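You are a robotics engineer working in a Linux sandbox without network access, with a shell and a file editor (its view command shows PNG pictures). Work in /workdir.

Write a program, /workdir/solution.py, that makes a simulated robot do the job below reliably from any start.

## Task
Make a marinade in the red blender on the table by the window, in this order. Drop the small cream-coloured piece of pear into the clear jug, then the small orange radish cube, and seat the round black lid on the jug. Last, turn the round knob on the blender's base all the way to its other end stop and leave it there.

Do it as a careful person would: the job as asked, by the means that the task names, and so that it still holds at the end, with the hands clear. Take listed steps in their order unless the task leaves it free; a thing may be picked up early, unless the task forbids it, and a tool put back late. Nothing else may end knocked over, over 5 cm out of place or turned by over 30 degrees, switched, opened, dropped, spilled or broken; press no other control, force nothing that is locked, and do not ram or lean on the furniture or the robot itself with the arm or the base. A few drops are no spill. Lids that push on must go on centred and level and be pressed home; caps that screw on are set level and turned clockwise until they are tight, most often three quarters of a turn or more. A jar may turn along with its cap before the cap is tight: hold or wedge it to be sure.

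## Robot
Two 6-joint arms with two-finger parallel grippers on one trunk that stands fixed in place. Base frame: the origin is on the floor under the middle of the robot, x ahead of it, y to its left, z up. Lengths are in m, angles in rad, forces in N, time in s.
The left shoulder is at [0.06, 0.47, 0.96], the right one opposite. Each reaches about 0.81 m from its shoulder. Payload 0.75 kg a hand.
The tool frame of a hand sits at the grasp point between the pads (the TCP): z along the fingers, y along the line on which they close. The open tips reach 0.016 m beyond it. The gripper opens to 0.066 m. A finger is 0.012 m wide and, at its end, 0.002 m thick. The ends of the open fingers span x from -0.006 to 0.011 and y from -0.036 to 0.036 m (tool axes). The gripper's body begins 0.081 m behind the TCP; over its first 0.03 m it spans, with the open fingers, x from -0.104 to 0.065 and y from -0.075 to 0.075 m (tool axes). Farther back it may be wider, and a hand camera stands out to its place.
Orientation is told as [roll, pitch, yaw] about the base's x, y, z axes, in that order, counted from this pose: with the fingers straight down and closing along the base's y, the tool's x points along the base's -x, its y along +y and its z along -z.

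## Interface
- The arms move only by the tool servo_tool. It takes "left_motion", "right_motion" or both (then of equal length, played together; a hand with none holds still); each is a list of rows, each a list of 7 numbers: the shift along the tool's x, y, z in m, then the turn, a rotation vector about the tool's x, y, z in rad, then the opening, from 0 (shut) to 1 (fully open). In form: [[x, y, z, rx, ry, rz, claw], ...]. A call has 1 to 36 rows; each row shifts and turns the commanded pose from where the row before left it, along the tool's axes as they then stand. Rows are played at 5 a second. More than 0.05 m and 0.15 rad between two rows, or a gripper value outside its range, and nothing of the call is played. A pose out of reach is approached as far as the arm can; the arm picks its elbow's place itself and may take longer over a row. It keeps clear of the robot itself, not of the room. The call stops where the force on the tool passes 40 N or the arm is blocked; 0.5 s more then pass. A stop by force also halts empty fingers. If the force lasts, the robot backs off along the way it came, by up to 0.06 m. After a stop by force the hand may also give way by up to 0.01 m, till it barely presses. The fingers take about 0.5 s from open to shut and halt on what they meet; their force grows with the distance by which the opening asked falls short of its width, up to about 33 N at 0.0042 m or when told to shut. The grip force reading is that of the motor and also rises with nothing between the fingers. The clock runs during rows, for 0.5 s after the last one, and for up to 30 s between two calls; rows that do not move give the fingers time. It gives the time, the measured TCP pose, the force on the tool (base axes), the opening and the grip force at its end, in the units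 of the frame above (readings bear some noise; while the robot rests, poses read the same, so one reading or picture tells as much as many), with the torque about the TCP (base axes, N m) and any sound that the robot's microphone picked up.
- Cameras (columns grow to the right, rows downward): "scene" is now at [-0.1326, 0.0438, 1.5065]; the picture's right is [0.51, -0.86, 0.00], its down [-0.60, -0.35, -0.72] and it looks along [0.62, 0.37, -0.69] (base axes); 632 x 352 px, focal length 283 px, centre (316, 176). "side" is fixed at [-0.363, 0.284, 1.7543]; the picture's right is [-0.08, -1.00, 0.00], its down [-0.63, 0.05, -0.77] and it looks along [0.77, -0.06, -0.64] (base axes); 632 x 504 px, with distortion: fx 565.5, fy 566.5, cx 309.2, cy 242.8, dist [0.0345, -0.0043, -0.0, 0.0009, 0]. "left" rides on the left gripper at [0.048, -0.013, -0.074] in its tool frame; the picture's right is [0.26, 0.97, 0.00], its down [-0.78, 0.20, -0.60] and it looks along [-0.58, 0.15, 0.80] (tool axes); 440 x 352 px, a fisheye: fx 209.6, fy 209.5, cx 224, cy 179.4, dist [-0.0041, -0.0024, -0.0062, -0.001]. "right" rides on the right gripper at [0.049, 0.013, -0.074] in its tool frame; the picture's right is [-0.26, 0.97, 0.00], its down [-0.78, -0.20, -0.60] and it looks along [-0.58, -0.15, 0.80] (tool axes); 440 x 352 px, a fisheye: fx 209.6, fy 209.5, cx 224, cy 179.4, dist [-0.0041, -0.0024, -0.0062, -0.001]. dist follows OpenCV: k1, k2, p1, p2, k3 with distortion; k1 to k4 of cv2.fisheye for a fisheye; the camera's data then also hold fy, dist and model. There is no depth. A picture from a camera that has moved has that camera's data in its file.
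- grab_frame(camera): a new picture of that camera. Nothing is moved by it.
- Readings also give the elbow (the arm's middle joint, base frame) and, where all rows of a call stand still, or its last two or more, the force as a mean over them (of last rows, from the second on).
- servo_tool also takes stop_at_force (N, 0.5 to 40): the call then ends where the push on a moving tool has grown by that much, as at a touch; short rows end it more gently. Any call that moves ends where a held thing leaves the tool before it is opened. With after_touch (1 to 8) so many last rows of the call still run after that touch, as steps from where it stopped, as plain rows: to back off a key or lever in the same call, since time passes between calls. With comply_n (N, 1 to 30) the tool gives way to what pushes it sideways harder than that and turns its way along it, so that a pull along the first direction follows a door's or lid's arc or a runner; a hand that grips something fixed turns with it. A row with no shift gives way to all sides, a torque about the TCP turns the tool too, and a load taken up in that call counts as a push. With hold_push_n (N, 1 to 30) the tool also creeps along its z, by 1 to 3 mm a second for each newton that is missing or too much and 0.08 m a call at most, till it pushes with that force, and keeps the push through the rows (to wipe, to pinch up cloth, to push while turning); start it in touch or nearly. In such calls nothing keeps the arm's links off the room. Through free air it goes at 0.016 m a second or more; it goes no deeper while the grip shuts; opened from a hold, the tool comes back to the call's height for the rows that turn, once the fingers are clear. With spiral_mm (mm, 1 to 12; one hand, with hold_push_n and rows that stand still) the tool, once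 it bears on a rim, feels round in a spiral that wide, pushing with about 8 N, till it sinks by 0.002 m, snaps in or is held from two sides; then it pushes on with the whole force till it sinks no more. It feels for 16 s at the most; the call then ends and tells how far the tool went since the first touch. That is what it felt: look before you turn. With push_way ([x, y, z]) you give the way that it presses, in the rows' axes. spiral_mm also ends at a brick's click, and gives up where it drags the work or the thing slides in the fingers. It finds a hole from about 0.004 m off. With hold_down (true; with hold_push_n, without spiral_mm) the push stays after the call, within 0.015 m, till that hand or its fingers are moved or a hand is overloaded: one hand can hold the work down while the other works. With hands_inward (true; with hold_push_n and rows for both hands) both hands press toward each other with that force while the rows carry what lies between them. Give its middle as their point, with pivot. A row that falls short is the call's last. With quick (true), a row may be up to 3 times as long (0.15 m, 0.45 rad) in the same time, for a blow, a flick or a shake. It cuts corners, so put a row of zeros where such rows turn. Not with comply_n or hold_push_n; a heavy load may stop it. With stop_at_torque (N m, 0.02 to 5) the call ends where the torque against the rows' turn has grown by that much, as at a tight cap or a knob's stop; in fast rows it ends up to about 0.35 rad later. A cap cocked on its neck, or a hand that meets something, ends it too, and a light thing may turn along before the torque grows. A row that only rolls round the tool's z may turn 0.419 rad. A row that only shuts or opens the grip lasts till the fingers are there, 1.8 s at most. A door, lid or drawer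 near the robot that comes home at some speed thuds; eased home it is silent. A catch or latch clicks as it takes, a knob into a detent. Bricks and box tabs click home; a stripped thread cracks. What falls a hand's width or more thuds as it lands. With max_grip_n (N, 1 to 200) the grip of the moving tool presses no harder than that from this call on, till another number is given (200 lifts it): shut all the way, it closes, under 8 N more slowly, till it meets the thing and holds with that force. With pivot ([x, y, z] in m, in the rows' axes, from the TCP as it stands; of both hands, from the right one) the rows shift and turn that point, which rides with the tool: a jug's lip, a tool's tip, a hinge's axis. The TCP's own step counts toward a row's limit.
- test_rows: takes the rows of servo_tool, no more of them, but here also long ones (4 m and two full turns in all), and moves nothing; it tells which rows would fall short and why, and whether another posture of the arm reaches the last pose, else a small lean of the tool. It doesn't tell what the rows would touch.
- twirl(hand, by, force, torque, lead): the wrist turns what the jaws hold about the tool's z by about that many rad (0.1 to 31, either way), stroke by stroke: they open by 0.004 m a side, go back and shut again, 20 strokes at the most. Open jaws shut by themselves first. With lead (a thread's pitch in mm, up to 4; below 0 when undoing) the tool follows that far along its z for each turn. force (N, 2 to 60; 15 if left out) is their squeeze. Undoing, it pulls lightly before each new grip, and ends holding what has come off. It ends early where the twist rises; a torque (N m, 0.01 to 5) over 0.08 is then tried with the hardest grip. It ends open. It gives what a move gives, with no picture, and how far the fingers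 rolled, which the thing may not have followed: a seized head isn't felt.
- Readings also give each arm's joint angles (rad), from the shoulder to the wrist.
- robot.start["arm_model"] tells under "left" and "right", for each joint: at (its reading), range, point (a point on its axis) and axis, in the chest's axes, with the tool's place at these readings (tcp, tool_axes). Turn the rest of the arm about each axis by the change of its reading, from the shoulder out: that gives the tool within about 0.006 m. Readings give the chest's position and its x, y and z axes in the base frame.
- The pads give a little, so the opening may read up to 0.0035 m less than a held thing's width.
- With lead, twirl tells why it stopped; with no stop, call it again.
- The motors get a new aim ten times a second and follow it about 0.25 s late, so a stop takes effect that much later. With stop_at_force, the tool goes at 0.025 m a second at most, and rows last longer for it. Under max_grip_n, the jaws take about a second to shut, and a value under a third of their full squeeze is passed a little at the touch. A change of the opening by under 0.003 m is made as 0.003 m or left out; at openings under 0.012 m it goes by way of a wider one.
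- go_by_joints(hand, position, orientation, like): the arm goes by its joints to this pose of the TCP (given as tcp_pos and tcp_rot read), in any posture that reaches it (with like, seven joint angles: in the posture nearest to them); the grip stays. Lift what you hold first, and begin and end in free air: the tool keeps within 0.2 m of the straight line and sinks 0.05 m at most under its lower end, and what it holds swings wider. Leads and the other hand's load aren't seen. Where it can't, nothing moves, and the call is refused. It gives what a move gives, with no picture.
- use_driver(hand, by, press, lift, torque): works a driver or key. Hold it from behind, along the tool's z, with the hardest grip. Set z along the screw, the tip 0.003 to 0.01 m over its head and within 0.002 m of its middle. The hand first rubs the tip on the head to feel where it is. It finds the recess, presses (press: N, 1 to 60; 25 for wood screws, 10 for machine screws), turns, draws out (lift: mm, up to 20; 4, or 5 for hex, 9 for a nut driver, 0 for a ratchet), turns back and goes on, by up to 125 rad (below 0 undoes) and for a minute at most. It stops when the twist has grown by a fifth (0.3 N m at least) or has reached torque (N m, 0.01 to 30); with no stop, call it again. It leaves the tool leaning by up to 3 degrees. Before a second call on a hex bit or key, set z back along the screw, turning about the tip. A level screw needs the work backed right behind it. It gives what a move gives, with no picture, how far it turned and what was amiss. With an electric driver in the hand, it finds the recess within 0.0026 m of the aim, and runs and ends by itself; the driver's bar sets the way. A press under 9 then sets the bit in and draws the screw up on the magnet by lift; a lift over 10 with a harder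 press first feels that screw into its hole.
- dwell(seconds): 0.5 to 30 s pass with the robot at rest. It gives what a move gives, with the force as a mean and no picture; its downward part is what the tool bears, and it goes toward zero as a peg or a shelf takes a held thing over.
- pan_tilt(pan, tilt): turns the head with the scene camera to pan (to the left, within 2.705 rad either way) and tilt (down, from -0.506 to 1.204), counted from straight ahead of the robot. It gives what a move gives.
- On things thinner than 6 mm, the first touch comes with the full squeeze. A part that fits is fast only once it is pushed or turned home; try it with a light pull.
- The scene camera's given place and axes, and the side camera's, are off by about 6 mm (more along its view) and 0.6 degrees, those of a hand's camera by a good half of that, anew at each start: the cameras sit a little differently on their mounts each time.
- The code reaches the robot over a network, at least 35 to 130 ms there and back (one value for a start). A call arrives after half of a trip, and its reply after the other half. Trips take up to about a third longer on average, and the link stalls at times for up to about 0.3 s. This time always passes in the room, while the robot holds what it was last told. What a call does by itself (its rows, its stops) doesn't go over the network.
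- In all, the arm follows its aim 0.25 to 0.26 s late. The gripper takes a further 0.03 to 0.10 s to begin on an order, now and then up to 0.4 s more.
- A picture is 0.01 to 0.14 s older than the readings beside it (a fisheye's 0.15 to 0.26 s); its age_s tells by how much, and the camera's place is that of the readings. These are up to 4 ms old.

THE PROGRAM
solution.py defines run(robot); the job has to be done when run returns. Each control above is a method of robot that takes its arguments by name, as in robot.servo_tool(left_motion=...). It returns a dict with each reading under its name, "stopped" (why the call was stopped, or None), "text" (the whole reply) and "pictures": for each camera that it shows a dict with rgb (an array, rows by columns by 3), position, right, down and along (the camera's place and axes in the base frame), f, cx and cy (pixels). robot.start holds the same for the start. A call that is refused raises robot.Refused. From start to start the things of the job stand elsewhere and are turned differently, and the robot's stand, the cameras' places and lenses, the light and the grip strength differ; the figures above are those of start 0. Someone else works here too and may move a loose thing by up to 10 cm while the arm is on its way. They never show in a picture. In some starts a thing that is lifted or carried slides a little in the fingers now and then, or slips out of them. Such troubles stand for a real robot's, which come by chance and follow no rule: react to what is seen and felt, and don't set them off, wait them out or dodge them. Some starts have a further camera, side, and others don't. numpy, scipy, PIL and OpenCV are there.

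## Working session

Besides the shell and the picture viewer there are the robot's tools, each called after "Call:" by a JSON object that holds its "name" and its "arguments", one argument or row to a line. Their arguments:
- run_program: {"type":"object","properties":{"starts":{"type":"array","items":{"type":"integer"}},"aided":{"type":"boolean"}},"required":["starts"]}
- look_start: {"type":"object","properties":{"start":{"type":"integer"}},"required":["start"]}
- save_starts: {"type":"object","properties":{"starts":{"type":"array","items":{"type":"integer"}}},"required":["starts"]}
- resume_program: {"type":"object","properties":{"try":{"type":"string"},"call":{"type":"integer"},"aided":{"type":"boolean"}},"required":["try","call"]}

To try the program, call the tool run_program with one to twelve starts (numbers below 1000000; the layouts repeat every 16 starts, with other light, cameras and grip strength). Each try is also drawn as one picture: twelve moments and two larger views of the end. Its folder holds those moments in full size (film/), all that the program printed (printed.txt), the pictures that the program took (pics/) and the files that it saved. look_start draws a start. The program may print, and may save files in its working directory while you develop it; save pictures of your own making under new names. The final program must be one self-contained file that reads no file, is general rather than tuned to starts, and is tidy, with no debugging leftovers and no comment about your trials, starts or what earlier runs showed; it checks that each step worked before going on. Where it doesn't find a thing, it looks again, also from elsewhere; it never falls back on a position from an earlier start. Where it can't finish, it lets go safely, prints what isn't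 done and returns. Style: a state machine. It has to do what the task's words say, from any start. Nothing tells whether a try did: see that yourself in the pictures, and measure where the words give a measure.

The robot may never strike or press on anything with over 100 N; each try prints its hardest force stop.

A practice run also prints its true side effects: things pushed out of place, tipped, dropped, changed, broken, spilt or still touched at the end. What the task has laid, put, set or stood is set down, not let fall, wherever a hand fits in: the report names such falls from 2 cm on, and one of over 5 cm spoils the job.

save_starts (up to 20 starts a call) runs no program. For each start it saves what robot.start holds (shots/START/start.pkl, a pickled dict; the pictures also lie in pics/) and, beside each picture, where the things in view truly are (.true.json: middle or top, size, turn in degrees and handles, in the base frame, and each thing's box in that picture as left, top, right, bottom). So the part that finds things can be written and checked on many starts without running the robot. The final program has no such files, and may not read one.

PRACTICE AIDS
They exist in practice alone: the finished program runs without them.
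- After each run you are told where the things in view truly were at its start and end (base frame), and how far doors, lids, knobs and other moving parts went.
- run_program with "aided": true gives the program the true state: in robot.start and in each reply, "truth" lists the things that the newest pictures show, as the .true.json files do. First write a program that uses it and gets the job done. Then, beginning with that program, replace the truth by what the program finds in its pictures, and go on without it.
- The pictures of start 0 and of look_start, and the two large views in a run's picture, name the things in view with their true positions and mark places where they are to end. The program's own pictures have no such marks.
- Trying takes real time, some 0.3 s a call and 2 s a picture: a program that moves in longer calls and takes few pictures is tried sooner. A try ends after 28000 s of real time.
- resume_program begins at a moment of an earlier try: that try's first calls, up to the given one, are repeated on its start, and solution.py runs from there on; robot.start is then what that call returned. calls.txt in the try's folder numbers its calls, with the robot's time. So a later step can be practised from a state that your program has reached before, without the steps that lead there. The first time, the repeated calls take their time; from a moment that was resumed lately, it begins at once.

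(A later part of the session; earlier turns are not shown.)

```bash
cd /workdir && cat src/c_things.py src/d_kin.py
```

```text
# ---------------------------------------------------------------------------------------------
# The pieces of pear and radish
# ---------------------------------------------------------------------------------------------
def piece_cue(view, kind):
    """An image in which the piece is brighter than the cloth, and the pixels that may be either."""
    red, green, blue = np.moveaxis(np.log(smooth(view.rgb, 0.6) + 20), -1, 0)
    if kind == "radish":
        return np.minimum(red - green, 2 * (green - blue)), view.open
    return red, view.open * cv2.erode(((red - green < 0.2) & (green > 3.9)).astype(np.float32), np.ones((3, 3)))


def piece_hints(view, cloth, cue):
    """Where on the table blobs of a piece's size break the cloth's pattern, the strongest first."""
    steps = 12
    pixels = view.project(cloth.grid(cloth.middle, cloth.REACH, steps)[0])
    known = sample(cue[1], pixels) > 0.99
    level = sample(cue[0], pixels) * known
    inner, outer = (smooth(level, sigma) / (smooth(known, sigma) + 1e-6) for sigma in (1.3, 4))
    blob = np.where(known & (smooth(known, 2.5) > 0.6), inner - outer, -9)
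    neighbours = np.sort([np.roll(blob, (a * steps, b * steps), (0, 1))
                          for a, b in itertools.product((-1, 0, 1), repeat=2) if a or b], 0)
    count = (neighbours > -9).sum(0)
    score = (blob - np.take_along_axis(neighbours, (7 - count // 4)[None], 0)[0]) * (count > 0)
    peaks = (score == cv2.dilate(score, np.ones((9, 9)))) & (score > 0.02)
    places = view.on_level(pixels[peaks][np.argsort(-score[peaks])], TABLE_Z + 0.012)
    return list(places[(cloth.margin(places) > -0.03) & (unit(places - view.pos)[:, 2] < -0.65)])


def match_piece(view, cloth, kind, cue, hint):
    """How well a piece shows next to the hint (about 1 at best), its middle and its yaw.

    A piece has a closed outline that the cloth doesn't explain, outshines the white checks,
    and hides the stripes.
    """
    steps, size = 32, PIECE_SIZE[kind]
    behind = view.on_level(view.project(hint), TABLE_Z)
    points, coords = cloth.grid(behind, 2, steps)
    pixels, away = view.project(points), norm(points - behind)
    level, known, shown = sample(cue[0], pixels), sample(cue[1], pixels) > 0.99, sample(view.open, pixels) > 0.99
    stripes = smooth(np.sign(np.round(np.cos(2 * np.pi * coords), 6)).sum(-1), 0.5 + view.pixel_size(hint) * steps / CHECK)
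    slope, pattern = (np.array(np.gradient(smooth(image, 0.8))) for image in (level, stripes))
    shared, steepness = (slope * pattern).sum(0), (pattern ** 2).sum(0)
    around = known & (away > 0.022)
    borders, white = around & (steepness > steepness.max() / 4), around & (stripes > 1.6) & (away < 0.06)
    if borders.sum() < 100 or white.sum() < 20:
        return Match(0.0, hint, 0.0)
    contrast = np.percentile(shared[borders] / steepness[borders], 75)
    slope *= shown * np.clip(1 - contrast * shared / ((slope ** 2).sum(0) + 1e-9), 0, 1)
    slope /= np.hypot(np.hypot(*slope), 0.02)
    closure = -np.gradient(slope[0], axis=0) - np.gradient(slope[1], axis=1)
    corners = np.array([(i * x, j * y, z) for i, j in itertools.product((-1, 1), repeat=2) for x, y, z in (
        (0.5, 0.3, 0), (0.33, 0.5, 0), (0.4, 0.2, 0.5), (0.25, 0.38, 0.5), (0.4, 0.35, -0.35))]) * size
    fits = []
    for yaw in np.radians(np.arange(0, 180 if kind == "pear" else 90, 10)):
        shadow = view.on_level(view.project(hint + corners @ turn(yaw * UP).T), TABLE_Z) - behind
        hull = cv2.convexHull(np.round(16 * (24 + shadow @ cloth.axes[:, ::-1] * steps / CHECK)).astype(np.int32))
        inside = cv2.fillConvexPoly(np.zeros((49, 49), np.uint8), hull, 255, cv2.LINE_AA, 4) / 255
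        fit = cv2.filter2D(closure, -1, inside * 16 / cv2.arcLength(hull, True)) * (away < 0.015)
        fits.append((fit.max(), np.unravel_index(np.argmax(fit), fit.shape), yaw))
    score, peak, yaw = max(fits)
    core = norm((points - points[peak]) @ turn(yaw * UP) / (size - 0.005)) < 0.55
    shine = np.median(level[core]) - np.percentile(level[white], 85) - (0.25 if kind == "radish" else 0)
    striped = (shared[core].sum() + 0.5 * contrast) / (max(contrast, 0.2) * (steepness[core].sum() + 1))
    score += 2 * min(shine, 0.05) - 0.4 * max(striped, 0)
    score *= shown[core].all() and known[core].mean() > 0.75
    return Match(score, view.on_level(pixels[peak], TABLE_Z + size[2] / 2), yaw)


def find_piece(view, cloth, kind, expected=None):
    """The matches at the strongest hints in a view, and where the piece is expected."""
    cue = piece_cue(view, kind)
    hints = piece_hints(view, cloth, cue)[:10] + ([] if expected is None else [expected])
    return [match_piece(view, cloth, kind, cue, hint) for hint in hints]


# ---------------------------------------------------------------------------------------------
# The blender
# ---------------------------------------------------------------------------------------------
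class Blender:
    """Where the blender stands and which way its dial faces."""

    DISC_RADIUS, DISC_REACH, DIAL_HEIGHT, DIAL_RISE = 0.036, 0.081, 0.085, 0.06

    def __init__(self, foot, facing):
        self.foot, self.facing = at_height(foot, TABLE_Z), facing
        self.mouth = self.foot + JUG_PROFILE[-1, 1] * UP
        self.outward = unit(heading(facing) + self.DIAL_RISE * UP)
        self.disc = self.foot + self.DISC_REACH * heading(facing) + self.DIAL_HEIGHT * UP

    @staticmethod
    def spot(view):
        """The foot under the largest red patch of the base's size, roughly; or None."""
        red, green, blue = np.moveaxis(smooth(view.rgb, 1.0), -1, 0)
        mask = cv2.morphologyEx((red > 1.6 * np.maximum(green, blue) + 8).astype(np.uint8), cv2.MORPH_CLOSE, np.ones((5, 5)))
        best, largest = None, 0.003
        for left, top, width, height, area in cv2.connectedComponentsWithStats(mask)[2][1:]:
            middle = view.on_level((left + width / 2, top + height / 2), TABLE_Z + 0.042)
            scale = view.pixel_size(middle)
            if 0.1 < width * scale < 0.3 and area * scale ** 2 > largest and norm(middle[:2]) < 1.3:
                best, largest = at_height(middle, TABLE_Z), area * scale ** 2
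        return best

    @classmethod
    def fit(cls, views, foot, facing=None, reach=0.02):
        """The blender that the views show within reach of this foot, and how well they agree."""
        images = [redness(view) for view in views]
        base = rings(BASE_PROFILE)

        def contours(value, with_disc):
            blender = cls(value[:2], value[2])
            for view, image in zip(views, images):
                points, normals = outline(view, blender.foot + base, 100)
                lateral = unit(np.cross(UP, blender.foot - view.pos))
                inward = -((points - blender.foot) @ lateral / 0.085)[:, None] * lateral
                slopes = np.stack(np.broadcast_arrays((1, 0, 0), (0, 1, 0), 0, inward), 1)
                yield view, image, points + value[3] * inward, normals, slopes
                if with_disc and unit(view.pos - blender.disc) @ blender.outward > 0.3:
                    points, normals = outline(view, blender.disc_points(), 48)
                    slopes = np.stack(np.broadcast_arrays((1, 0, 0), (0, 1, 0), np.cross(UP, points - blender.foot), 0), 1)
                    yield view, -image, points, normals, slopes

        reaches = [r for r in (0.04, 0.02, 0.01, 0.005) if r <= reach]
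        value = fit_edges(lambda v: contours(v, False), (*foot[:2], 0, 0.001), (reach, reach, 1, 0.001), reaches, 0.12)[0]
        angles = np.radians(np.arange(0, 360, 3)) if facing is None else facing + np.radians([0, 3, -3, 6, -6, 9, -9])
        value[2] = max(angles, key=lambda a: sum(cls(value[:2], a).disc_contrast(*pair) for pair in zip(views, images)))
        value, _, agree = fit_edges(lambda v: contours(v, True), value, (0.005, 0.005, 0.05, 0.001), (0.005, 0.003, 0.003), 0.12)
        return cls(value[:2], value[2]), agree

    def disc_points(self):
        rim = self.DISC_RADIUS * circle(self.outward, 48)
        sunk = (rim @ heading(self.facing + np.pi / 2)) ** 2 / (2 * self.DISC_REACH)
        return self.disc + np.concatenate([rim, rim - sunk[:, None] * self.outward])

    def disc_contrast(self, view, image):
        """How much redder it is round the dial's black disc than on it."""
        if unit(view.pos - self.disc) @ self.outward < 0.15:
            return 0.0
        rim = circle(self.outward, 24)
        points = self.disc + np.stack([0.03 * rim, 0.043 * rim - 0.008 * self.outward])
        inner, outer = sample(np.clip(image, 0, 0.3), view.project(points))
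        return np.sum((outer - inner) * view.shows(points[0]) * view.shows(points[1]))

    def shows_in(self, view):
        return view.shows(self.foot + rings(BASE_PROFILE, 12)).mean() > 0.6

    def agreement(self, view):
        """How much of the base's outline the view shows where it should be, in per cent."""
        points, normals = outline(view, self.foot + rings(BASE_PROFILE), 100)
        strength = edges(view, redness(view), points, normals, 0.008 / view.pixel_size(self.foot))[1]
        return np.sum(strength > 0.1)

    def dial_angle(self, view):
        """How far the bar on the dial is turned clockwise from upright, and how clearly it shows (1 at best)."""
        right = unit(np.cross(UP, self.outward))
        across, along = np.mgrid[-24:25, -24:25] * 0.0006
        points = self.disc + 0.022 * self.outward + across[..., None] * right + along[..., None] * np.cross(self.outward, right)
        pixels = view.project(points)
        slope = np.gradient(smooth(sample(np.sqrt(view.rgb.mean(-1) + 10), pixels), 1.0))
        slope = (slope[0] - 1j * slope[1]) * (sample(view.open, pixels) > 0.99) * (np.hypot(across, along) < 0.012)
        grain = np.sum(slope ** 2) / (np.sum(np.abs(slope) ** 2) + 1e-9)
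        return (np.angle(grain) / 2 + 0.5) % np.pi - 0.5, np.abs(grain)

    def floor_warmth(self, view):
        """A map of how much redder than blue the floor of the jug looks; NaN where it is hidden."""
        across, along = np.mgrid[-10:11, -10:11] * 0.005
        pixels = view.project(self.foot + np.stack(np.broadcast_arrays(across, along, 0.187), -1))
        warmth = sample(smooth(view.rgb[..., 0] - view.rgb[..., 2], 1.3), pixels)
        return np.where((sample(view.open, pixels) > 0.99) & (np.hypot(across, along) < 0.046), warmth, np.nan)

    def hide(self, view):
        for profile in (BASE_PROFILE + (0.002, 0), JUG_PROFILE):
            view.hide(self.foot + rings(profile, 24), 1)
        view.hide_balls([self.disc + 0.014 * self.outward], [0.024])


# ---------------------------------------------------------------------------------------------
# The lid
# ---------------------------------------------------------------------------------------------
def blackness(view):
    """High on black things, and low alike on the white, the green and the shaded parts of the cloth."""
    _, green, blue = np.moveaxis(np.log(smooth(view.rgb, 0.6) + 20), -1, 0)
    return -green - 2.5 * (green - blue)


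def find_lid(view, cloth):
    """The foot of the lid on the table, and how well it shows (1 at best)."""
    steps, radius, height = 10, LID_PROFILE[1, 0], 0.018
    image = blackness(view)
    points = cloth.grid(cloth.middle, cloth.REACH, steps)[0]
    pixels = view.project(points + height * UP)
    level = sample(image, pixels)
    slope = np.array(np.gradient(smooth(level, 0.7) - 0.7 * smooth(level, 3)))
    slope *= (sample(view.open, pixels) > 0.99) / np.hypot(np.hypot(*slope), 0.05)
    closure = -np.gradient(slope[0], axis=0) - np.gradient(slope[1], axis=1)
    size = radius * steps / CHECK
    disc = np.clip(size + 0.5 - np.hypot(*np.mgrid[-20:21, -20:21]), 0, 1) / (2 * np.pi * size)
    fit = cv2.filter2D(closure, -1, disc) * (cloth.margin(points) > 0)
    around = heading(np.arange(72) * np.pi / 36)

    def contours(value):
        rim = at_height(value, TABLE_Z + height) + value[2] * around
        normals = unit(view.project(rim + 0.001 * around) - view.project(rim))
        yield view, image, rim, normals, np.stack(np.broadcast_arrays((1, 0, 0), (0, 1, 0), around), 1)

    peaks = fit == cv2.dilate(fit, np.ones((7, 7)))
    fits = [fit_edges(contours, (*first[:2], radius), (0.01, 0.01, 0.001), (0.008, 0.004, 0.003), 0.12)
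            for first in points[peaks][np.argsort(-fit[peaks])[:3]]]
    value, _, agree = max(fits, key=lambda result: result[2])
    return at_height(value, TABLE_Z), agree * np.sqrt(view.shows(at_height(value, TABLE_Z + height) + radius * around).mean())


def fit_raised_lid(views, foot, doubt=0.01):
    """The foot and the axis of the lid near this foot, and how well these views from the side agree.

    The dome mirrors the window, so the lid shows as a dark band at its near side, and as any
    change of colour at its far side.
    """
    images = [np.sqrt(smooth(view.rgb, 0.6) + 10) for view in views]

    def contours(value):
        axis = unit(UP + (value[3], value[4], 0))
        around = circle(axis, 90)
        for view, image in zip(views, images):
            dark = -image.mean(-1)
            facing = around @ unit(np.cross(axis, np.cross(view.pos - value[:3], axis)))
            for (radius, height), part, cue, way in ((LID_PROFILE[0], facing > 0.5, dark, 1), (LID_PROFILE[2], facing > 0.4, dark, -1),
                                                     (LID_PROFILE[2], facing < 0.1, image / np.sqrt(3), 1)):
                spokes = radius * around[part] + (height - 0.015) * axis
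                points = value[:3] + spokes
                along = unit(view.project(points + 0.001 * np.cross(axis, around[part])) - view.project(points))
                normals = way * np.stack([-along[:, 1], along[:, 0]], -1)
                slopes = np.broadcast_arrays(*np.eye(3), np.cross((0, 1, 0), spokes), np.cross((-1, 0, 0), spokes))
                yield view, cue, points, normals, np.stack(slopes, 1)

    spread, reaches = doubt * np.array([1, 1, 1, 10, 10]), np.linspace(0.003 + doubt, 0.003, 4)
    value, _, agree = fit_edges(contours, (*(foot + 0.015 * UP), 0, 0), spread, reaches, 1.2)
    axis = unit(UP + (value[3], value[4], 0))
    return value[:3] - 0.015 * axis, axis, agree


def fit_held_lid(view, foot, axis):
    """The foot and the axis of the lid in the view of the hand that holds it, and how well that agrees."""
    image = np.sqrt((smooth(view.rgb, 0.8) + 10) / 3)
    body, knob = rings(LID_PROFILE[:3]) - KNOB_GRIP, rings([LID_PROFILE[3], LID_PROFILE[3] - (0, 0.009)]) - KNOB_GRIP

    def contours(value):
        rot = turn((value[3], value[4], 0))
        behind = view.placed(view.pos, view.rot)
        behind.hide(value[:3] + knob @ rot.T, 2)
        for seen, shape, count in ((behind, body, 150), (view, knob, 40)):
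            points, normals = outline(view, value[:3] + shape @ rot.T, count)
            spokes = points - value[:3]
            sharp = (shape is body) | (spokes @ rot[:, 2] > knob[:, 2].max() - 0.001)
            slopes = np.broadcast_arrays(*np.eye(3), np.cross((1, 0, 0), spokes), np.cross((0, 1, 0), spokes))
            yield seen, image, points[sharp], normals[sharp], np.stack(slopes, 1)[sharp]

    guess = (*(foot + KNOB_GRIP[2] * axis), *np.cross(UP, axis)[:2])
    value, _, agree = fit_edges(contours, guess, (0.005, 0.005, 0.005, 0.1, 0.1), (0.008, 0.005, 0.003, 0.002), 1.0)
    axis = turn((value[3], value[4], 0))[:, 2]
    return value[:3] - KNOB_GRIP[2] * axis, axis, agree
# ---------------------------------------------------------------------------------------------
# Kinematics. A posture is (waist, shoulder, elbow, forearm roll, wrist pitch, wrist roll).
# ---------------------------------------------------------------------------------------------
SHOULDER = {"left": np.array([0.06, 0.47, 0.96]), "right": np.array([0.06, -0.47, 0.96])}
UPPER_ARM, FOREARM, HAND, CRANK = 0.3059, 0.30, 0.1997, 0.1961
LOWEST = np.array([-2.0, -1.5, 0.38, -2.9, -1.72, -2.9])
HIGHEST = np.array([2.0, 1.17, 2.98, 2.9, 2.08, 2.9])
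FINGERS_DOWN = np.diag([-1.0, 1.0, -1.0])
FLANGE = np.array([[0.0, 0.0, 1.0], [0.0, 1.0, 0.0], [-1.0, 0.0, 0.0]])
FULL_OPENING = 0.066


def about(axis, angle):
    angle = np.asarray(angle, float)
    a, b = (axis + 1) % 3, (axis + 2) % 3
    matrix = np.zeros(angle.shape + (3, 3))
    matrix[..., axis, axis] = 1
    matrix[..., a, a] = matrix[..., b, b] = np.cos(angle)
    matrix[..., b, a] = np.sin(angle)
    matrix[..., a, b] = -np.sin(angle)
    return matrix


def aimed(yaw, tilt):
    """The tool's axes with the fingers raised by tilt from straight down toward yaw."""
    return about(2, yaw) @ about(1, -tilt) @ FINGERS_DOWN


def forward(side, q):
    """The TCP, the tool's axes, the elbow and the wrist of one posture or of many."""
    q = np.moveaxis(np.asarray(q, float), -1, 0)
    waist = about(2, q[0])
    forearm = waist @ about(1, q[1] + q[2] - np.pi / 2)
    elbow = SHOULDER[side] + UPPER_ARM * (waist @ about(1, q[1] + CRANK))[..., 2]
    wrist = elbow + FOREARM * forearm[..., 0]
    rot = forearm @ about(0, q[3]) @ about(1, q[4]) @ about(0, q[5]) @ FLANGE
    return wrist + HAND * rot[..., 2], rot, elbow, wrist


def postures(side, pos, rot):
    """The postures within the joints' ranges that give this pose."""
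    wrist = pos - HAND * rot[:, 2] - SHOULDER[side]
    cosine = (wrist @ wrist - UPPER_ARM ** 2 - FOREARM ** 2) / (2 * UPPER_ARM * FOREARM)
    if abs(cosine) > 1:
        return []
    bend = np.arccos(cosine)
    lean = np.arctan2(norm(wrist[:2]), wrist[2]) - np.arctan2(FOREARM * np.sin(bend), UPPER_ARM + FOREARM * cosine)
    arm = [bearing(wrist), lean - CRANK, bend + CRANK]
    rest = (about(2, arm[0]) @ about(1, arm[1] + arm[2] - np.pi / 2)).T @ rot @ FLANGE.T
    found = [np.array(arm + [np.arctan2(s * rest[1, 0], -s * rest[2, 0]), s * np.arccos(np.clip(rest[0, 0], -1, 1)),
                             np.arctan2(s * rest[0, 1], s * rest[0, 2])]) for s in (1, -1)]
    return [q for q in found if within_range(q)]


def within_range(q):
    return bool(np.all(q >= LOWEST) and np.all(q <= HIGHEST))


def jacobian(side, q):
    """How the tool turns and shifts with each joint."""
    pos, rot = forward(side, np.vstack([q, q + 1e-5 * np.eye(6)]))[:2]
    return np.vstack([turn_of(rot[1:] @ rot[0].T).T, (pos[1:] - pos[0]).T]) / 1e-5


def posture_near(side, pos, rot, q):
    """The posture next to q for this pose; near a straight wrist the turn gives way, not the place."""
    weight = np.array([1, 1, 1, 10, 10, 10])
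    start = q = np.array(q, float)
    for _ in range(8):
        now, axes = forward(side, q)[:2]
        slope = jacobian(side, q) * weight[:, None]
        miss = np.concatenate([turn_of(rot @ axes.T), pos - now]) * weight
        step = np.linalg.solve(slope.T @ slope + 0.002 * np.eye(6), slope.T @ miss - 0.002 * (q - start))
        q = q + step * min(1.0, 0.5 / (np.abs(step).max() + 1e-9))
        if np.abs(step).max() < 1e-4:
            break
    return q


def between(first, last, step=0.05):
    count = max(1, int(np.ceil(np.abs(last - first).max() / step)))
    return first + np.linspace(0, 1, count + 1)[:, None] * (last - first)


def through(stops, step=0.05):
    return np.concatenate([[stops[0]]] + [between(a, b, step)[1:] for a, b in zip(stops, stops[1:])])


def paced(side, path, pace):
    """Postures along a path, one for each row, that start and end gently; pace is in m a row."""
    pos, rot = forward(side, path)[:2]
    swing = norm(turn_of(rot[1:] @ rot[:-1].transpose(0, 2, 1)))
    steps = np.max([norm(np.diff(pos, axis=0)), 0.25 * swing, 0.25 * np.abs(np.diff(path, axis=0)).max(1)], 0)
    length = np.concatenate([[0], np.cumsum(steps + 1e-9)])
    count = int(np.ceil(length[-1] / pace)) + 2
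    speed = np.minimum(1, np.minimum(np.arange(1, count + 1) / 2.5, np.arange(count, 0, -1) / 3.5))
    marks = np.cumsum(speed) / speed.sum() * length[-1]
    return np.stack([np.interp(marks, length, joint) for joint in path.T], -1)


# ---------------------------------------------------------------------------------------------
# The robot's body as a set of balls (x, y, z, radius)
# ---------------------------------------------------------------------------------------------
FINGER_BALLS = np.array([(0.003, 0.001, 0.011, 0.006), (0.003, 0.003, 0.001, 0.008), (0.003, 0.007, -0.012, 0.012),
                         (0.003, 0.012, -0.028, 0.016), (0.003, 0.017, -0.046, 0.02), (0.002, 0.022, -0.066, 0.022)])
HAND_BALLS = np.array(
    [(0.0, y, -0.1, 0.03) for y in (-0.058, -0.029, 0.029, 0.058)]
    + [(0.0, 0.0, z, 0.038) for z in (-0.115, -0.145, -0.175)]
    + [(-0.05, 0.0, -0.115, 0.024), (-0.088, 0.0, -0.104, 0.032), (-0.092, 0.0, -0.125, 0.03),
       (0.035, 0.0, -0.098, 0.022), (0.05, 0.013, -0.084, 0.017), (0.05, -0.013, -0.084, 0.017)])
FINGERS = np.s_[:2 * len(FINGER_BALLS)]
LINK_RADII = np.array([0.045, 0.058, 0.058, 0.045, 0.04, 0.04, 0.04, 0.048, 0.045, 0.045, 0.045])


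def tool_balls(opening):
    finger = FINGER_BALLS + (0, opening / 2, 0, 0)
    return np.concatenate([finger, finger * (1, -1, 1, 1), HAND_BALLS])


def body_balls(side, path, balls):
    """The centres and radii of these balls on the tool, then of the arm's links, along a path."""
    pos, rot, elbow, wrist = forward(side, path)
    on_tool = pos[:, None] + np.einsum("nij,kj->nki", rot, balls[:, :3])
    forearm = wrist[:, None] + np.linspace(0, 1, 8)[:, None] * (elbow - wrist)[:, None]
    upper_arm = elbow[:, None] + np.linspace(0.2, 0.6, 3)[:, None] * (SHOULDER[side] - elbow)[:, None]
    return np.concatenate([on_tool, forearm, upper_arm], 1), np.concatenate([balls[:, 3], LINK_RADII])
```

```bash
cd /workdir && cat src/e_arm.py src/f_room.py src/g_poses.py
```

```text
# ---------------------------------------------------------------------------------------------
# An arm with soft joints, whose errors are learned from its camera
# ---------------------------------------------------------------------------------------------
class Arm:
    """Postures and poses are true ones in the cloth's frame, unless called reading or command."""

    # Reading less command after a joint has moved backward and forward, and its growth with the reach.
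    LAG = np.array([[0.003, 0.009, 0.004, 0.002, 0.005, 0.003], [-0.003, -0.007, -0.007, -0.002, -0.002, -0.003]])
    SAG = np.array([[0.0, 0.097, 0.025, 0.0, 0.0, 0.0], [0.0, 0.031, 0.017, 0.0, 0.0, 0.0]])
    # The errors: the joints' zeros, the arm's place, the camera's place and turn on the hand.
    ZERO, PLACE, MOUNT, MOUNT_TURN = np.s_[0:6], np.s_[6:9], np.s_[9:12], np.s_[12:15]
    SPREAD = np.array([0.013, 0.008, 0.008, 0.045, 0.04, 0.05, 0.009, 0.007, 0.002] + [0.004] * 3 + [0.005] * 3)
    WOBBLE = np.diag([0.002] * 3 + [0.0007] * 3) ** 2
    FAST, SLOW, CREEP = 0.03, 0.012, 0.005

    def __init__(self, robot, side):
        self.robot, self.side = robot, side
        self.errors, self.doubt = np.zeros(15), np.diag(self.SPREAD ** 2)
        self.sightings = []
        self.rolls_wanted, self.rolls_seen = list(np.radians([0, 80, -80, 40, -40])), []
        self.lag, self.way = self.LAG.copy(), np.zeros(6, int)
        self.command = self.mount = None
        self.note(robot.start)
        self.claw = min(1.0, self.width / FULL_OPENING)
        self.load = np.zeros((0, 4))
        self.rest = self.reading.copy()

    def note(self, reply):
        angles = np.array(reply[self.side + "_joint angles"])[[0, 1, 3, 4, 5, 6]]
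        mirror = -1 if self.side == "left" else 1
        rot = Rotation.from_euler("xyz", reply[self.side + "_tcp_rot"]).as_matrix() @ FINGERS_DOWN
        self.reading = posture_near(self.side, np.array(reply[self.side + "_tcp_pos"]), rot,
                                    angles * (mirror, 1, 1, mirror, 1, mirror))
        self.width = reply[self.side + "_grip_width"]
        self.reply = reply

    def posture(self):
        return self.reading + self.errors[self.ZERO]

    def pose(self, posture=None):
        pos, rot = forward(self.side, self.posture() if posture is None else posture)[:2]
        return pos + self.errors[self.PLACE], rot

    def postures(self, pos, rot):
        return postures(self.side, pos - self.errors[self.PLACE], rot)

    def posture_for(self, pos, rot, near):
        return posture_near(self.side, pos - self.errors[self.PLACE], rot, near)

    def balls(self, path=None, opening=None):
        """The balls that cover the fingers, the hand, its load and the links, along a path."""
        on_tool = np.concatenate([tool_balls(self.width if opening is None else opening), self.load])
        centres, radii = body_balls(self.side, self.posture()[None] if path is None else path, on_tool)
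        return centres + self.errors[self.PLACE], radii

    # -- seeing -------------------------------------------------------------------------------
    def camera(self, reading, errors):
        pos, rot = forward(self.side, reading + errors[self.ZERO])[:2]
        return (pos + errors[self.PLACE] + rot @ (self.mount[0] + errors[self.MOUNT]),
                rot @ turn(errors[self.MOUNT_TURN]) @ self.mount[1])

    def picture(self):
        """The hand camera's view from where the arm is thought to be."""
        view = View(self.robot.grab_frame(camera=self.side)["pictures"][self.side])
        if self.mount is None:
            pos, rot = forward(self.side, self.reading)[:2]
            self.mount = (view.pos - pos) @ rot, rot.T @ view.rot
        return view.placed(*self.camera(self.reading, self.errors))

    def register(self, view, cloth):
        """The view as the cloth places it, if that shows, with its covariance; else None."""
        moved = [self.camera(self.reading, self.errors + 1e-5 * e) for e in np.eye(15)]
        slope = np.array([np.append(turn_of(rot @ view.rot.T), pos - view.pos) for pos, rot in moved]).T / 1e-5
        expected = slope @ self.doubt @ slope.T + np.diag([0.015] * 3 + [0.006] * 3) ** 2
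        return cloth.register(view, expected)

    def learn(self, view, covariance):
        """Fits the arm's errors to all the places where its camera has been found, this one included."""
        self.sightings.append((self.reading, view.pos, view.rot, np.linalg.inv(np.linalg.cholesky(covariance + self.WOBBLE))))
        readings, places, axes, scales = map(np.array, zip(*self.sightings))

        def misfit(errors):
            pos, rot = self.camera(readings, errors)
            miss = np.hstack([turn_of(axes @ rot.transpose(0, 2, 1)), places - pos])
            return np.append(np.einsum("nij,nj->ni", scales, miss), errors / self.SPREAD)

        fit = least_squares(misfit, self.errors, x_scale=self.SPREAD, loss="soft_l1", f_scale=2.0)
        self.errors, self.doubt = fit.x, np.linalg.inv(fit.jac.T @ fit.jac)

    # -- moving -------------------------------------------------------------------------------
    def leading(self, reading):
        """The command that leaves the joints at this reading, given the way that each has come."""
        pos, _, elbow, wrist = forward(self.side, reading)
        reach = (0.4 * elbow + 0.33 * wrist + 0.27 * pos - SHOULDER[self.side]) @ heading(reading[0])
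        return reading - (self.lag + reach * self.SAG)[self.way, np.arange(6)]

    def synchronise(self):
        """Makes the commanded pose a known one, by a move to where the arm is."""
        self.command = self.leading(self.reading)
        pos, rot = forward(self.side, self.command)[:2]
        angles = Rotation.from_matrix(rot @ FINGERS_DOWN).as_euler("xyz")
        with contextlib.suppress(self.robot.Refused):
            self.note(self.robot.go_by_joints(hand=self.side, position=pos.tolist(), orientation=angles.tolist(),
                                              like=list(self.reply[self.side + "_joint angles"])))

    def play(self, rows, **options):
        for first in range(0, len(rows), 36):
            self.note(self.robot.servo_tool(**{self.side + "_motion": rows[first:first + 36]}, **options))
            if self.reply["stopped"]:
                self.command = None
                return False
        return True

    def rows(self, commands):
        """The rows that take the commanded pose through these postures."""
        rows = []
        for first, last in zip(commands, commands[1:]):
            for count in itertools.count(1):
                pos, rot = forward(self.side, np.linspace(first, last, count + 1))[:2]
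                shift = np.einsum("nij,ni->nj", rot[:-1], np.diff(pos, axis=0))
                swing = turn_of(rot[:-1].transpose(0, 2, 1) @ rot[1:])
                if norm(shift).max() < 0.048 and norm(swing).max() < 0.145:
                    break
            rows += np.hstack([shift, swing, np.full((count, 1), self.claw)]).tolist()
        return rows

    def follow(self, path, pace, free=True):
        """Takes the joints along a path, leading each by its friction. False if it was stopped."""
        joints = np.arange(6)
        if self.command is None:
            self.synchronise()
        aim, moved, commands = self.reading, np.zeros(6, bool), [self.command]
        for reading in paced(self.side, np.vstack([aim, path - self.errors[self.ZERO]]), pace):
            ahead = (reading - aim) * (2 * self.way - 1)
            going = (ahead > np.where(moved, 0, 0.001)) | (ahead < -0.002)
            self.way = np.where(going, reading > aim, self.way).astype(int)
            aim = np.where(going, reading, aim)
            moved |= going
            commands.append(np.where(moved, self.leading(aim), self.command))
        self.command = commands[-1]
        done = self.play(self.rows(commands))
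        if done and free:
            miss = moved * np.clip(self.reading - aim, -0.012, 0.012)
            self.lag[self.way, joints] += 0.6 * miss
            self.lag[1 - self.way, joints] += 0.2 * miss
        return done

    def line(self, pos, rot):
        """The path on which the TCP goes straight to a pose."""
        here, axes = self.pose()
        swing = turn_of(rot @ axes.T)
        path = [self.posture()]
        for share in np.linspace(0, 1, 2 + int(norm(pos - here) / 0.02 + norm(swing) / 0.1))[1:]:
            path.append(self.posture_for(here + share * (pos - here), turn(share * swing) @ axes, path[-1]))

    def settle(self, goal, within=0.0015, tries=3):
        """Takes up what a move has left of the way to a posture."""
        for _ in range(tries):
            (here, axes), (pos, rot) = self.pose(), self.pose(goal)
            if norm(pos - here) < within and norm(turn_of(rot @ axes.T)) < 12 * within:
                break
            if not self.follow(goal[None], self.SLOW):
                return False
        return True

    def relax(self):
        """Takes back whatever the hand presses with."""
        if self.command is not None:
            commands = np.linspace(self.command, self.leading(self.reading), 4)
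            self.command = commands[-1]
            self.play(self.rows(commands))

    def wait(self):
        self.play([[0.0] * 6 + [self.claw]])

    def grip(self, opening, force=None):
        """Sets the fingers' opening (m) and gives them the time to get there."""
        self.claw = float(np.clip(opening / FULL_OPENING, 0, 1))
        self.play([[0.0] * 6 + [self.claw]] * 3, **({"max_grip_n": force} if force else {}))
        return self.width

    def holds(self):
        return self.claw == 0 and self.width > 0.012


# ---------------------------------------------------------------------------------------------
# Keeping clear
# ---------------------------------------------------------------------------------------------
def posts(foot, shapes):
    """Upright cylinders (x, y, radius, low, high) from shapes (radius, low, high) over a foot."""
    return np.array([(foot[0], foot[1], radius, foot[2] + low, foot[2] + high) for radius, low, high in shapes])


def inside_out(*excess):
    """The signed distance to a solid, from how far a point lies beyond each of its bounds."""
    excess = np.stack(excess, -1)
    return norm(np.maximum(excess, 0)) + np.minimum(excess.max(-1), 0)


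class Room:
    """What stands in the arms' way, as upright cylinders under the things' names."""

    SHELF = (0.18, 0.63, 0.835)
    MARGIN = 0.035

    def __init__(self, arms):
        self.arms = arms
        self.things = {"robot": np.concatenate([posts(at_height(s, 0.8), [(0.075, 0, 0.1), (0.055, 0, 0.2)])
                                                for s in SHOULDER.values()]
                                               + [posts((-0.1, 0, 0.8), [(0.12, 0, 0.85)])])}
        self.random = np.random.default_rng(0)

    def clearance(self, arm, path, opening=None, handled=()):
        """The least free space round the arm at each posture; fingers and load may touch what is handled."""
        centres, radii = arm.balls(path, opening)
        x, y, z = np.moveaxis(centres, -1, 0)
        gaps = {"table": z - TABLE_Z,
                "shelf": inside_out(x - self.SHELF[0], np.abs(y) - self.SHELF[1], z - self.SHELF[2])}
        for name, shapes in self.things.items():
            px, py, radius, low, high = shapes.T[..., None, None]
            gaps[name] = inside_out(np.hypot(x - px, y - py) - radius, np.maximum(z - high, low - z)).min(0)
        gaps["robot"][:, -3:] = 1
        for other in self.arms:
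            if other is not arm:
                others, sizes = other.balls()
                near = norm(others[0] - centres.mean((0, 1))) < 0.2 + norm(centres - centres.mean((0, 1))).max()
                if near.any():
                    gaps["arm"] = (norm(centres[:, :, None] - others[0, near]) - sizes[near]).min(-1)
        load = np.s_[len(radii) - len(LINK_RADII) - len(arm.load):-len(LINK_RADII)]
        for name in set(handled) & set(gaps):
            gaps[name][:, FINGERS] = gaps[name][:, load] = 1
        return (np.min(list(gaps.values()), 0) - radii).min(1)

    def route(self, arm, goal, allowed=None):
        """A free path to a posture, or None. Next to its ends it may be as tight as they are.

        allowed tells of places whether the TCP may pass there.
        """
        start = arm.posture()
        ends = np.array([start, goal])
        tight, places = self.clearance(arm, ends), arm.pose(ends)[0]

        def free(path, margin):
            passed = arm.pose(path)[0]
            needed = np.minimum(margin, (tight - 0.003 + 0.2 * norm(passed[:, None] - places)).min(1))
            return (self.clearance(arm, path) >= needed) & (allowed(passed) if allowed else True)

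        if free(between(start, goal), self.MARGIN).all():
            return between(start, goal)
        for margin, spread in ((self.MARGIN, 0.3), (0.025, 0.45), (0.015, 0.6)):
            # Stops on the way keep the hand's slope as far as they can, and always with a load.
            aside = self.random.normal(0, spread, (400, 6)) * (0.5, 1, 1, 0, 0, 0) * self.random.uniform(0.2, 1.5, (400, 1))
            aside[:, 4] = -aside[:, 1] - aside[:, 2]
            stops = start + np.clip(self.random.uniform(-0.2, 1.2, (400, 1)), 0, 1) * (goal - start) + aside
            stops = stops[[within_range(q) for q in stops]] if len(arm.load) else np.clip(stops, LOWEST, HIGHEST)
            stops = np.vstack([ends, stops[free(stops, margin + 0.005)][:120]])
            spots = np.hstack([arm.pose(stops)[0] * (1.5, 1.5, 1), 0.1 * stops])
            cost = norm(spots[:, None] - spots) + 0.05
            for _ in range(400):
                length, previous = dijkstra(cost, indices=1, return_predecessors=True)
                if np.isinf(length[0]):
                    break
                chain = [0]
                while chain[-1] != 1:
                    chain.append(previous[chain[-1]])
                blocked = [(a, b) for a, b in zip(chain, chain[1:]) if not free(between(stops[a], stops[b]), margin).all()]
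                if not blocked:
                    return through(stops[chain])
                for a, b in blocked:
                    cost[a, b] = cost[b, a] = 0
        return None

    def strain(self, arm, path, opening=None, handled=()):
        """How awkward a series of postures is; infinite if it is out of range or touches something."""
        gap = self.clearance(arm, path, opening, handled).min()
        room = np.minimum(path - LOWEST, HIGHEST - path).min(0)
        if gap < 0.004 or room.min() < 0:
            return np.inf
        twist = np.abs(path[:, [3, 5]]).max(0) @ (0.3, 0.1)
        stretch = 2 * max(0, 1.0 - path[:, 2].min())
        return 60 * max(0, 0.025 - gap) + 3 * np.maximum(0, 0.25 - room).sum() + twist + stretch

    def plans(self, arm, options, opening=None, handled=()):
        """The ways in which the arm can take these options (cost, poses, tag), the least awkward first."""
        found = []
        for cost, poses, tag in sorted(options, key=lambda option: option[0]):
            while found and found[0].cost <= cost:
                yield found.pop(0)
            for first in arm.postures(*poses[0]):
                path = [first]
                for pose in poses[1:]:
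                    path += sorted(arm.postures(*pose), key=lambda q: norm(q - path[-1]))[:1]
                if len(path) == len(poses) and np.abs(np.diff(path + path[-1:], axis=0)).max() < 1.0:
                    total = cost + 0.05 * norm(first - arm.posture()) + self.strain(arm, np.array(path), opening, handled)
                    if np.isfinite(total):
                        found.append(Plan(total, arm, np.array(path), poses, tag))
                        found.sort(key=lambda plan: plan.cost)
        yield from found

    def best(self, arm, options, opening=None, handled=()):
        """The least awkward plan once the other arm is out of the way, or None."""
        alone = copy.copy(self)
        alone.arms = [arm]
        return next(alone.plans(arm, options, opening, handled), None)


def blender_posts(blender):
    """The blender, and the part of the table behind it, where the arms have no business."""
    foot, front, side = blender.foot, heading(blender.facing), heading(blender.facing + np.pi / 2)
    return {"base": posts(foot, [(0.086, 0, 0.075), (0.08, 0, 0.11), (0.07, 0, 0.135), (0.058, 0, 0.22)]),
            "dial": posts(foot + 0.092 * front, [(0.018, 0.068, 0.102)]),
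            "jug": posts(foot, [(0.063, 0.22, 0.28), (0.069, 0.28, 0.355)]),
            "handle": np.concatenate([posts(foot + reach * side, [(0.02, 0.215, 0.34)]) for reach in (0.08, 0.104)]),
            "behind": np.concatenate([posts(foot - 0.3 * front + 0.1 * k * side, [(0.125, 0, 0.22)]) for k in range(-3, 4)])}


def loose_posts(kind, centre):
    if kind == "lid":
        return posts(centre, [(0.072, 0, 0.024), (0.026, 0, 0.04)])
    return posts(at_height(centre, TABLE_Z), [(0.016, 0, 0.02)])


# ---------------------------------------------------------------------------------------------
# Ways to hold the hand, as options (cost, poses, tag) for Room.plans
# ---------------------------------------------------------------------------------------------
PINCH = np.array([0.0025, 0.0, 0.009])
LOW_CORNER = np.array([0.011, 0.0, 0.016])
HIGH_CORNER = np.array([-0.006, 0.0, 0.016])
LENS = np.array([0.048, 0.0, -0.074])


def looks_down(target, distances, yaws=np.radians(np.arange(0, 360, 30))):
    """The camera sees the target as nearly from above as may be; earlier distances are preferred."""
    for (rank, distance), yaw, tilt, lead in itertools.product(
            enumerate(distances), yaws, np.radians([-20, -10, 0, 10, 20, 30]), np.radians([10, 22])):
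        rot = aimed(yaw, tilt)
        sight = rot @ (-np.sin(lead), 0.0, np.cos(lead))
        yield 2 * (tilt + lead) ** 2 - 0.5 * lead + 0.15 * rank, [(target - distance * sight - rot @ LENS, rot)], None


def looks_across(arm, target):
    """The camera sees the target from the side, with the table behind it."""
    inward = 1 if arm.side == "right" else -1
    for distance, height, tilt, swing in itertools.product(
            (0.28, 0.35, 0.45, 0.55, 0.7), (0.06, 0.12), np.radians([20, 35, 50]), np.radians([-15, 0, 15, 30])):
        yaw = bearing(target - SHOULDER[arm.side]) + inward * swing
        yield 3 * distance + 0.5 * tilt - 0.3 * swing, [(target - distance * heading(yaw) + height * UP, aimed(yaw, tilt))], None


def piece_grasps(kind, centre, yaw):
    for quarter, skew, tilt in itertools.product(range(4), np.radians([0, 15, -15, 30, -30]),
                                                 np.radians([0, 15, -15, 30, -30, 45, 55])):
        rot = aimed(yaw + quarter * np.pi / 2 + skew, tilt)
        pos = at_height(centre - rot @ PINCH, TABLE_Z + 0.004 - min((rot @ LOW_CORNER)[2], (rot @ HIGH_CORNER)[2]))
        cost = 0.8 * abs(tilt) + 3 * abs(skew) + 0.3 * (kind == "pear" and quarter % 2)
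        yield cost, [(pos - 0.06 * rot[:, 2], rot), (pos, rot)], None


def poses_over(arm, point, held, tilts, lifts, swings=(0, 15, -15, 30, -30)):
    """A point of the tool (held) at these heights over a point, the fingers pointing away from the shoulder."""
    for tilt, swing in itertools.product(tilts, np.radians(swings)):
        rot = aimed(bearing(point - SHOULDER[arm.side]) + swing, tilt)
        yield 0.3 * abs(tilt) + abs(swing), [(point + lift * UP - rot @ held, rot) for lift in lifts], None


def drops(arm, blender):
    for lift in (0.025, 0.035, 0.05):
        for cost, poses, tag in poses_over(arm, blender.mouth, PINCH, np.radians(np.arange(20, 80, 10)), [lift]):
            yield cost + 10 * lift, poses, tag


def lid_grasps(arm, foot, tilt):
    return poses_over(arm, foot + KNOB_GRIP, LOW_CORNER, [tilt], (0.06, 0), (0, 15, -15, 30, -30, 50, -50))


def lid_seatings(arm, blender, tilt):
    return poses_over(arm, blender.mouth + KNOB_GRIP, LOW_CORNER, [tilt], (0.03, -0.02))


def dial_strokes(blender):
    """The fingers come from above at a slant, and swing with the dial round its axis."""
    point, axis = blender.disc + 0.004 * blender.outward, -blender.outward
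    for slant, sweep, middle, back in itertools.product(
            np.radians([25, 35, 45, 55]), np.radians([70, 48, 36]), np.radians([0, 20, -20]), (0.05, 0.025)):
        level = aimed(blender.facing + np.pi, np.pi / 2 - blender.DIAL_RISE - slant)
        turned = [turn((middle + share * sweep) * axis) @ level for share in (-0.5, -0.25, 0, 0.25, 0.5)]
        poses = [(point - rot @ HIGH_CORNER, rot) for rot in turned]
        before, after = ((pos - back * rot[:, 2] + (0.05 - back) * UP, rot) for pos, rot in (poses[0], poses[-1]))
        yield 0.6 * slant - 0.5 * sweep + 0.5 * abs(middle) - 4 * back, [before] + poses + [after], sweep
```

```bash
cd /workdir; cat show.py; ls; ls runs | tail -15
```

```text
from dev import *
import os
if os.path.exists('pics/m.jpg'): os.remove('pics/m.jpg')
L,cl=joblog(sys.argv[1]); sel=[int(a) for a in sys.argv[2:] if int(a)<len(L)] or range(len(L))
mont([masked(L[k]['v'])[:,:440] if L[k]['v'].fisheye else masked(L[k]['v'])[:,110:550] for k in sel],4,'pics/m.jpg',labels=['%d %s %s t%.0f'%(k,L[k]['tag'],L[k]['v'].registered,L[k]['time']) for k in sel])
print(len(L),'views')
an1.py
an2.py
an3.py
build.py
cam.py
cloth.py
cloth0.py
dev.py
ed.py
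exp
fake.py
mkdata.py
mont.py
moves.py
pics
runs
shots
show.py
show_truth.py
solution.py
src
src_draft1
start0
t_b.py
t_b2.py
t_b3.py
t_base.py
t_body.py
t_dbg.py
t_err.py
t_g.py
t_geo.py
t_geo2.py
t_h.py
t_i.py
t_j.py
t_k.py
t_l.py
t_lag.py
t_lay.py
t_m.py
t_n.py
t_o.py
t_p.py
t_p2.py
t_p3.py
t_p4.py
t_p5.py
t_prof.py
t_q.py
t_r.py
t_reg.py
t_reg2.py
t_reg3.py
t_s.py
t_t.py
016_start6
017_start6
018_start6
019_start1
019_start10
019_start11
019_start12
019_start13
019_start14
019_start15
019_start19
019_start22
019_start23
019_start24
019_start9
```

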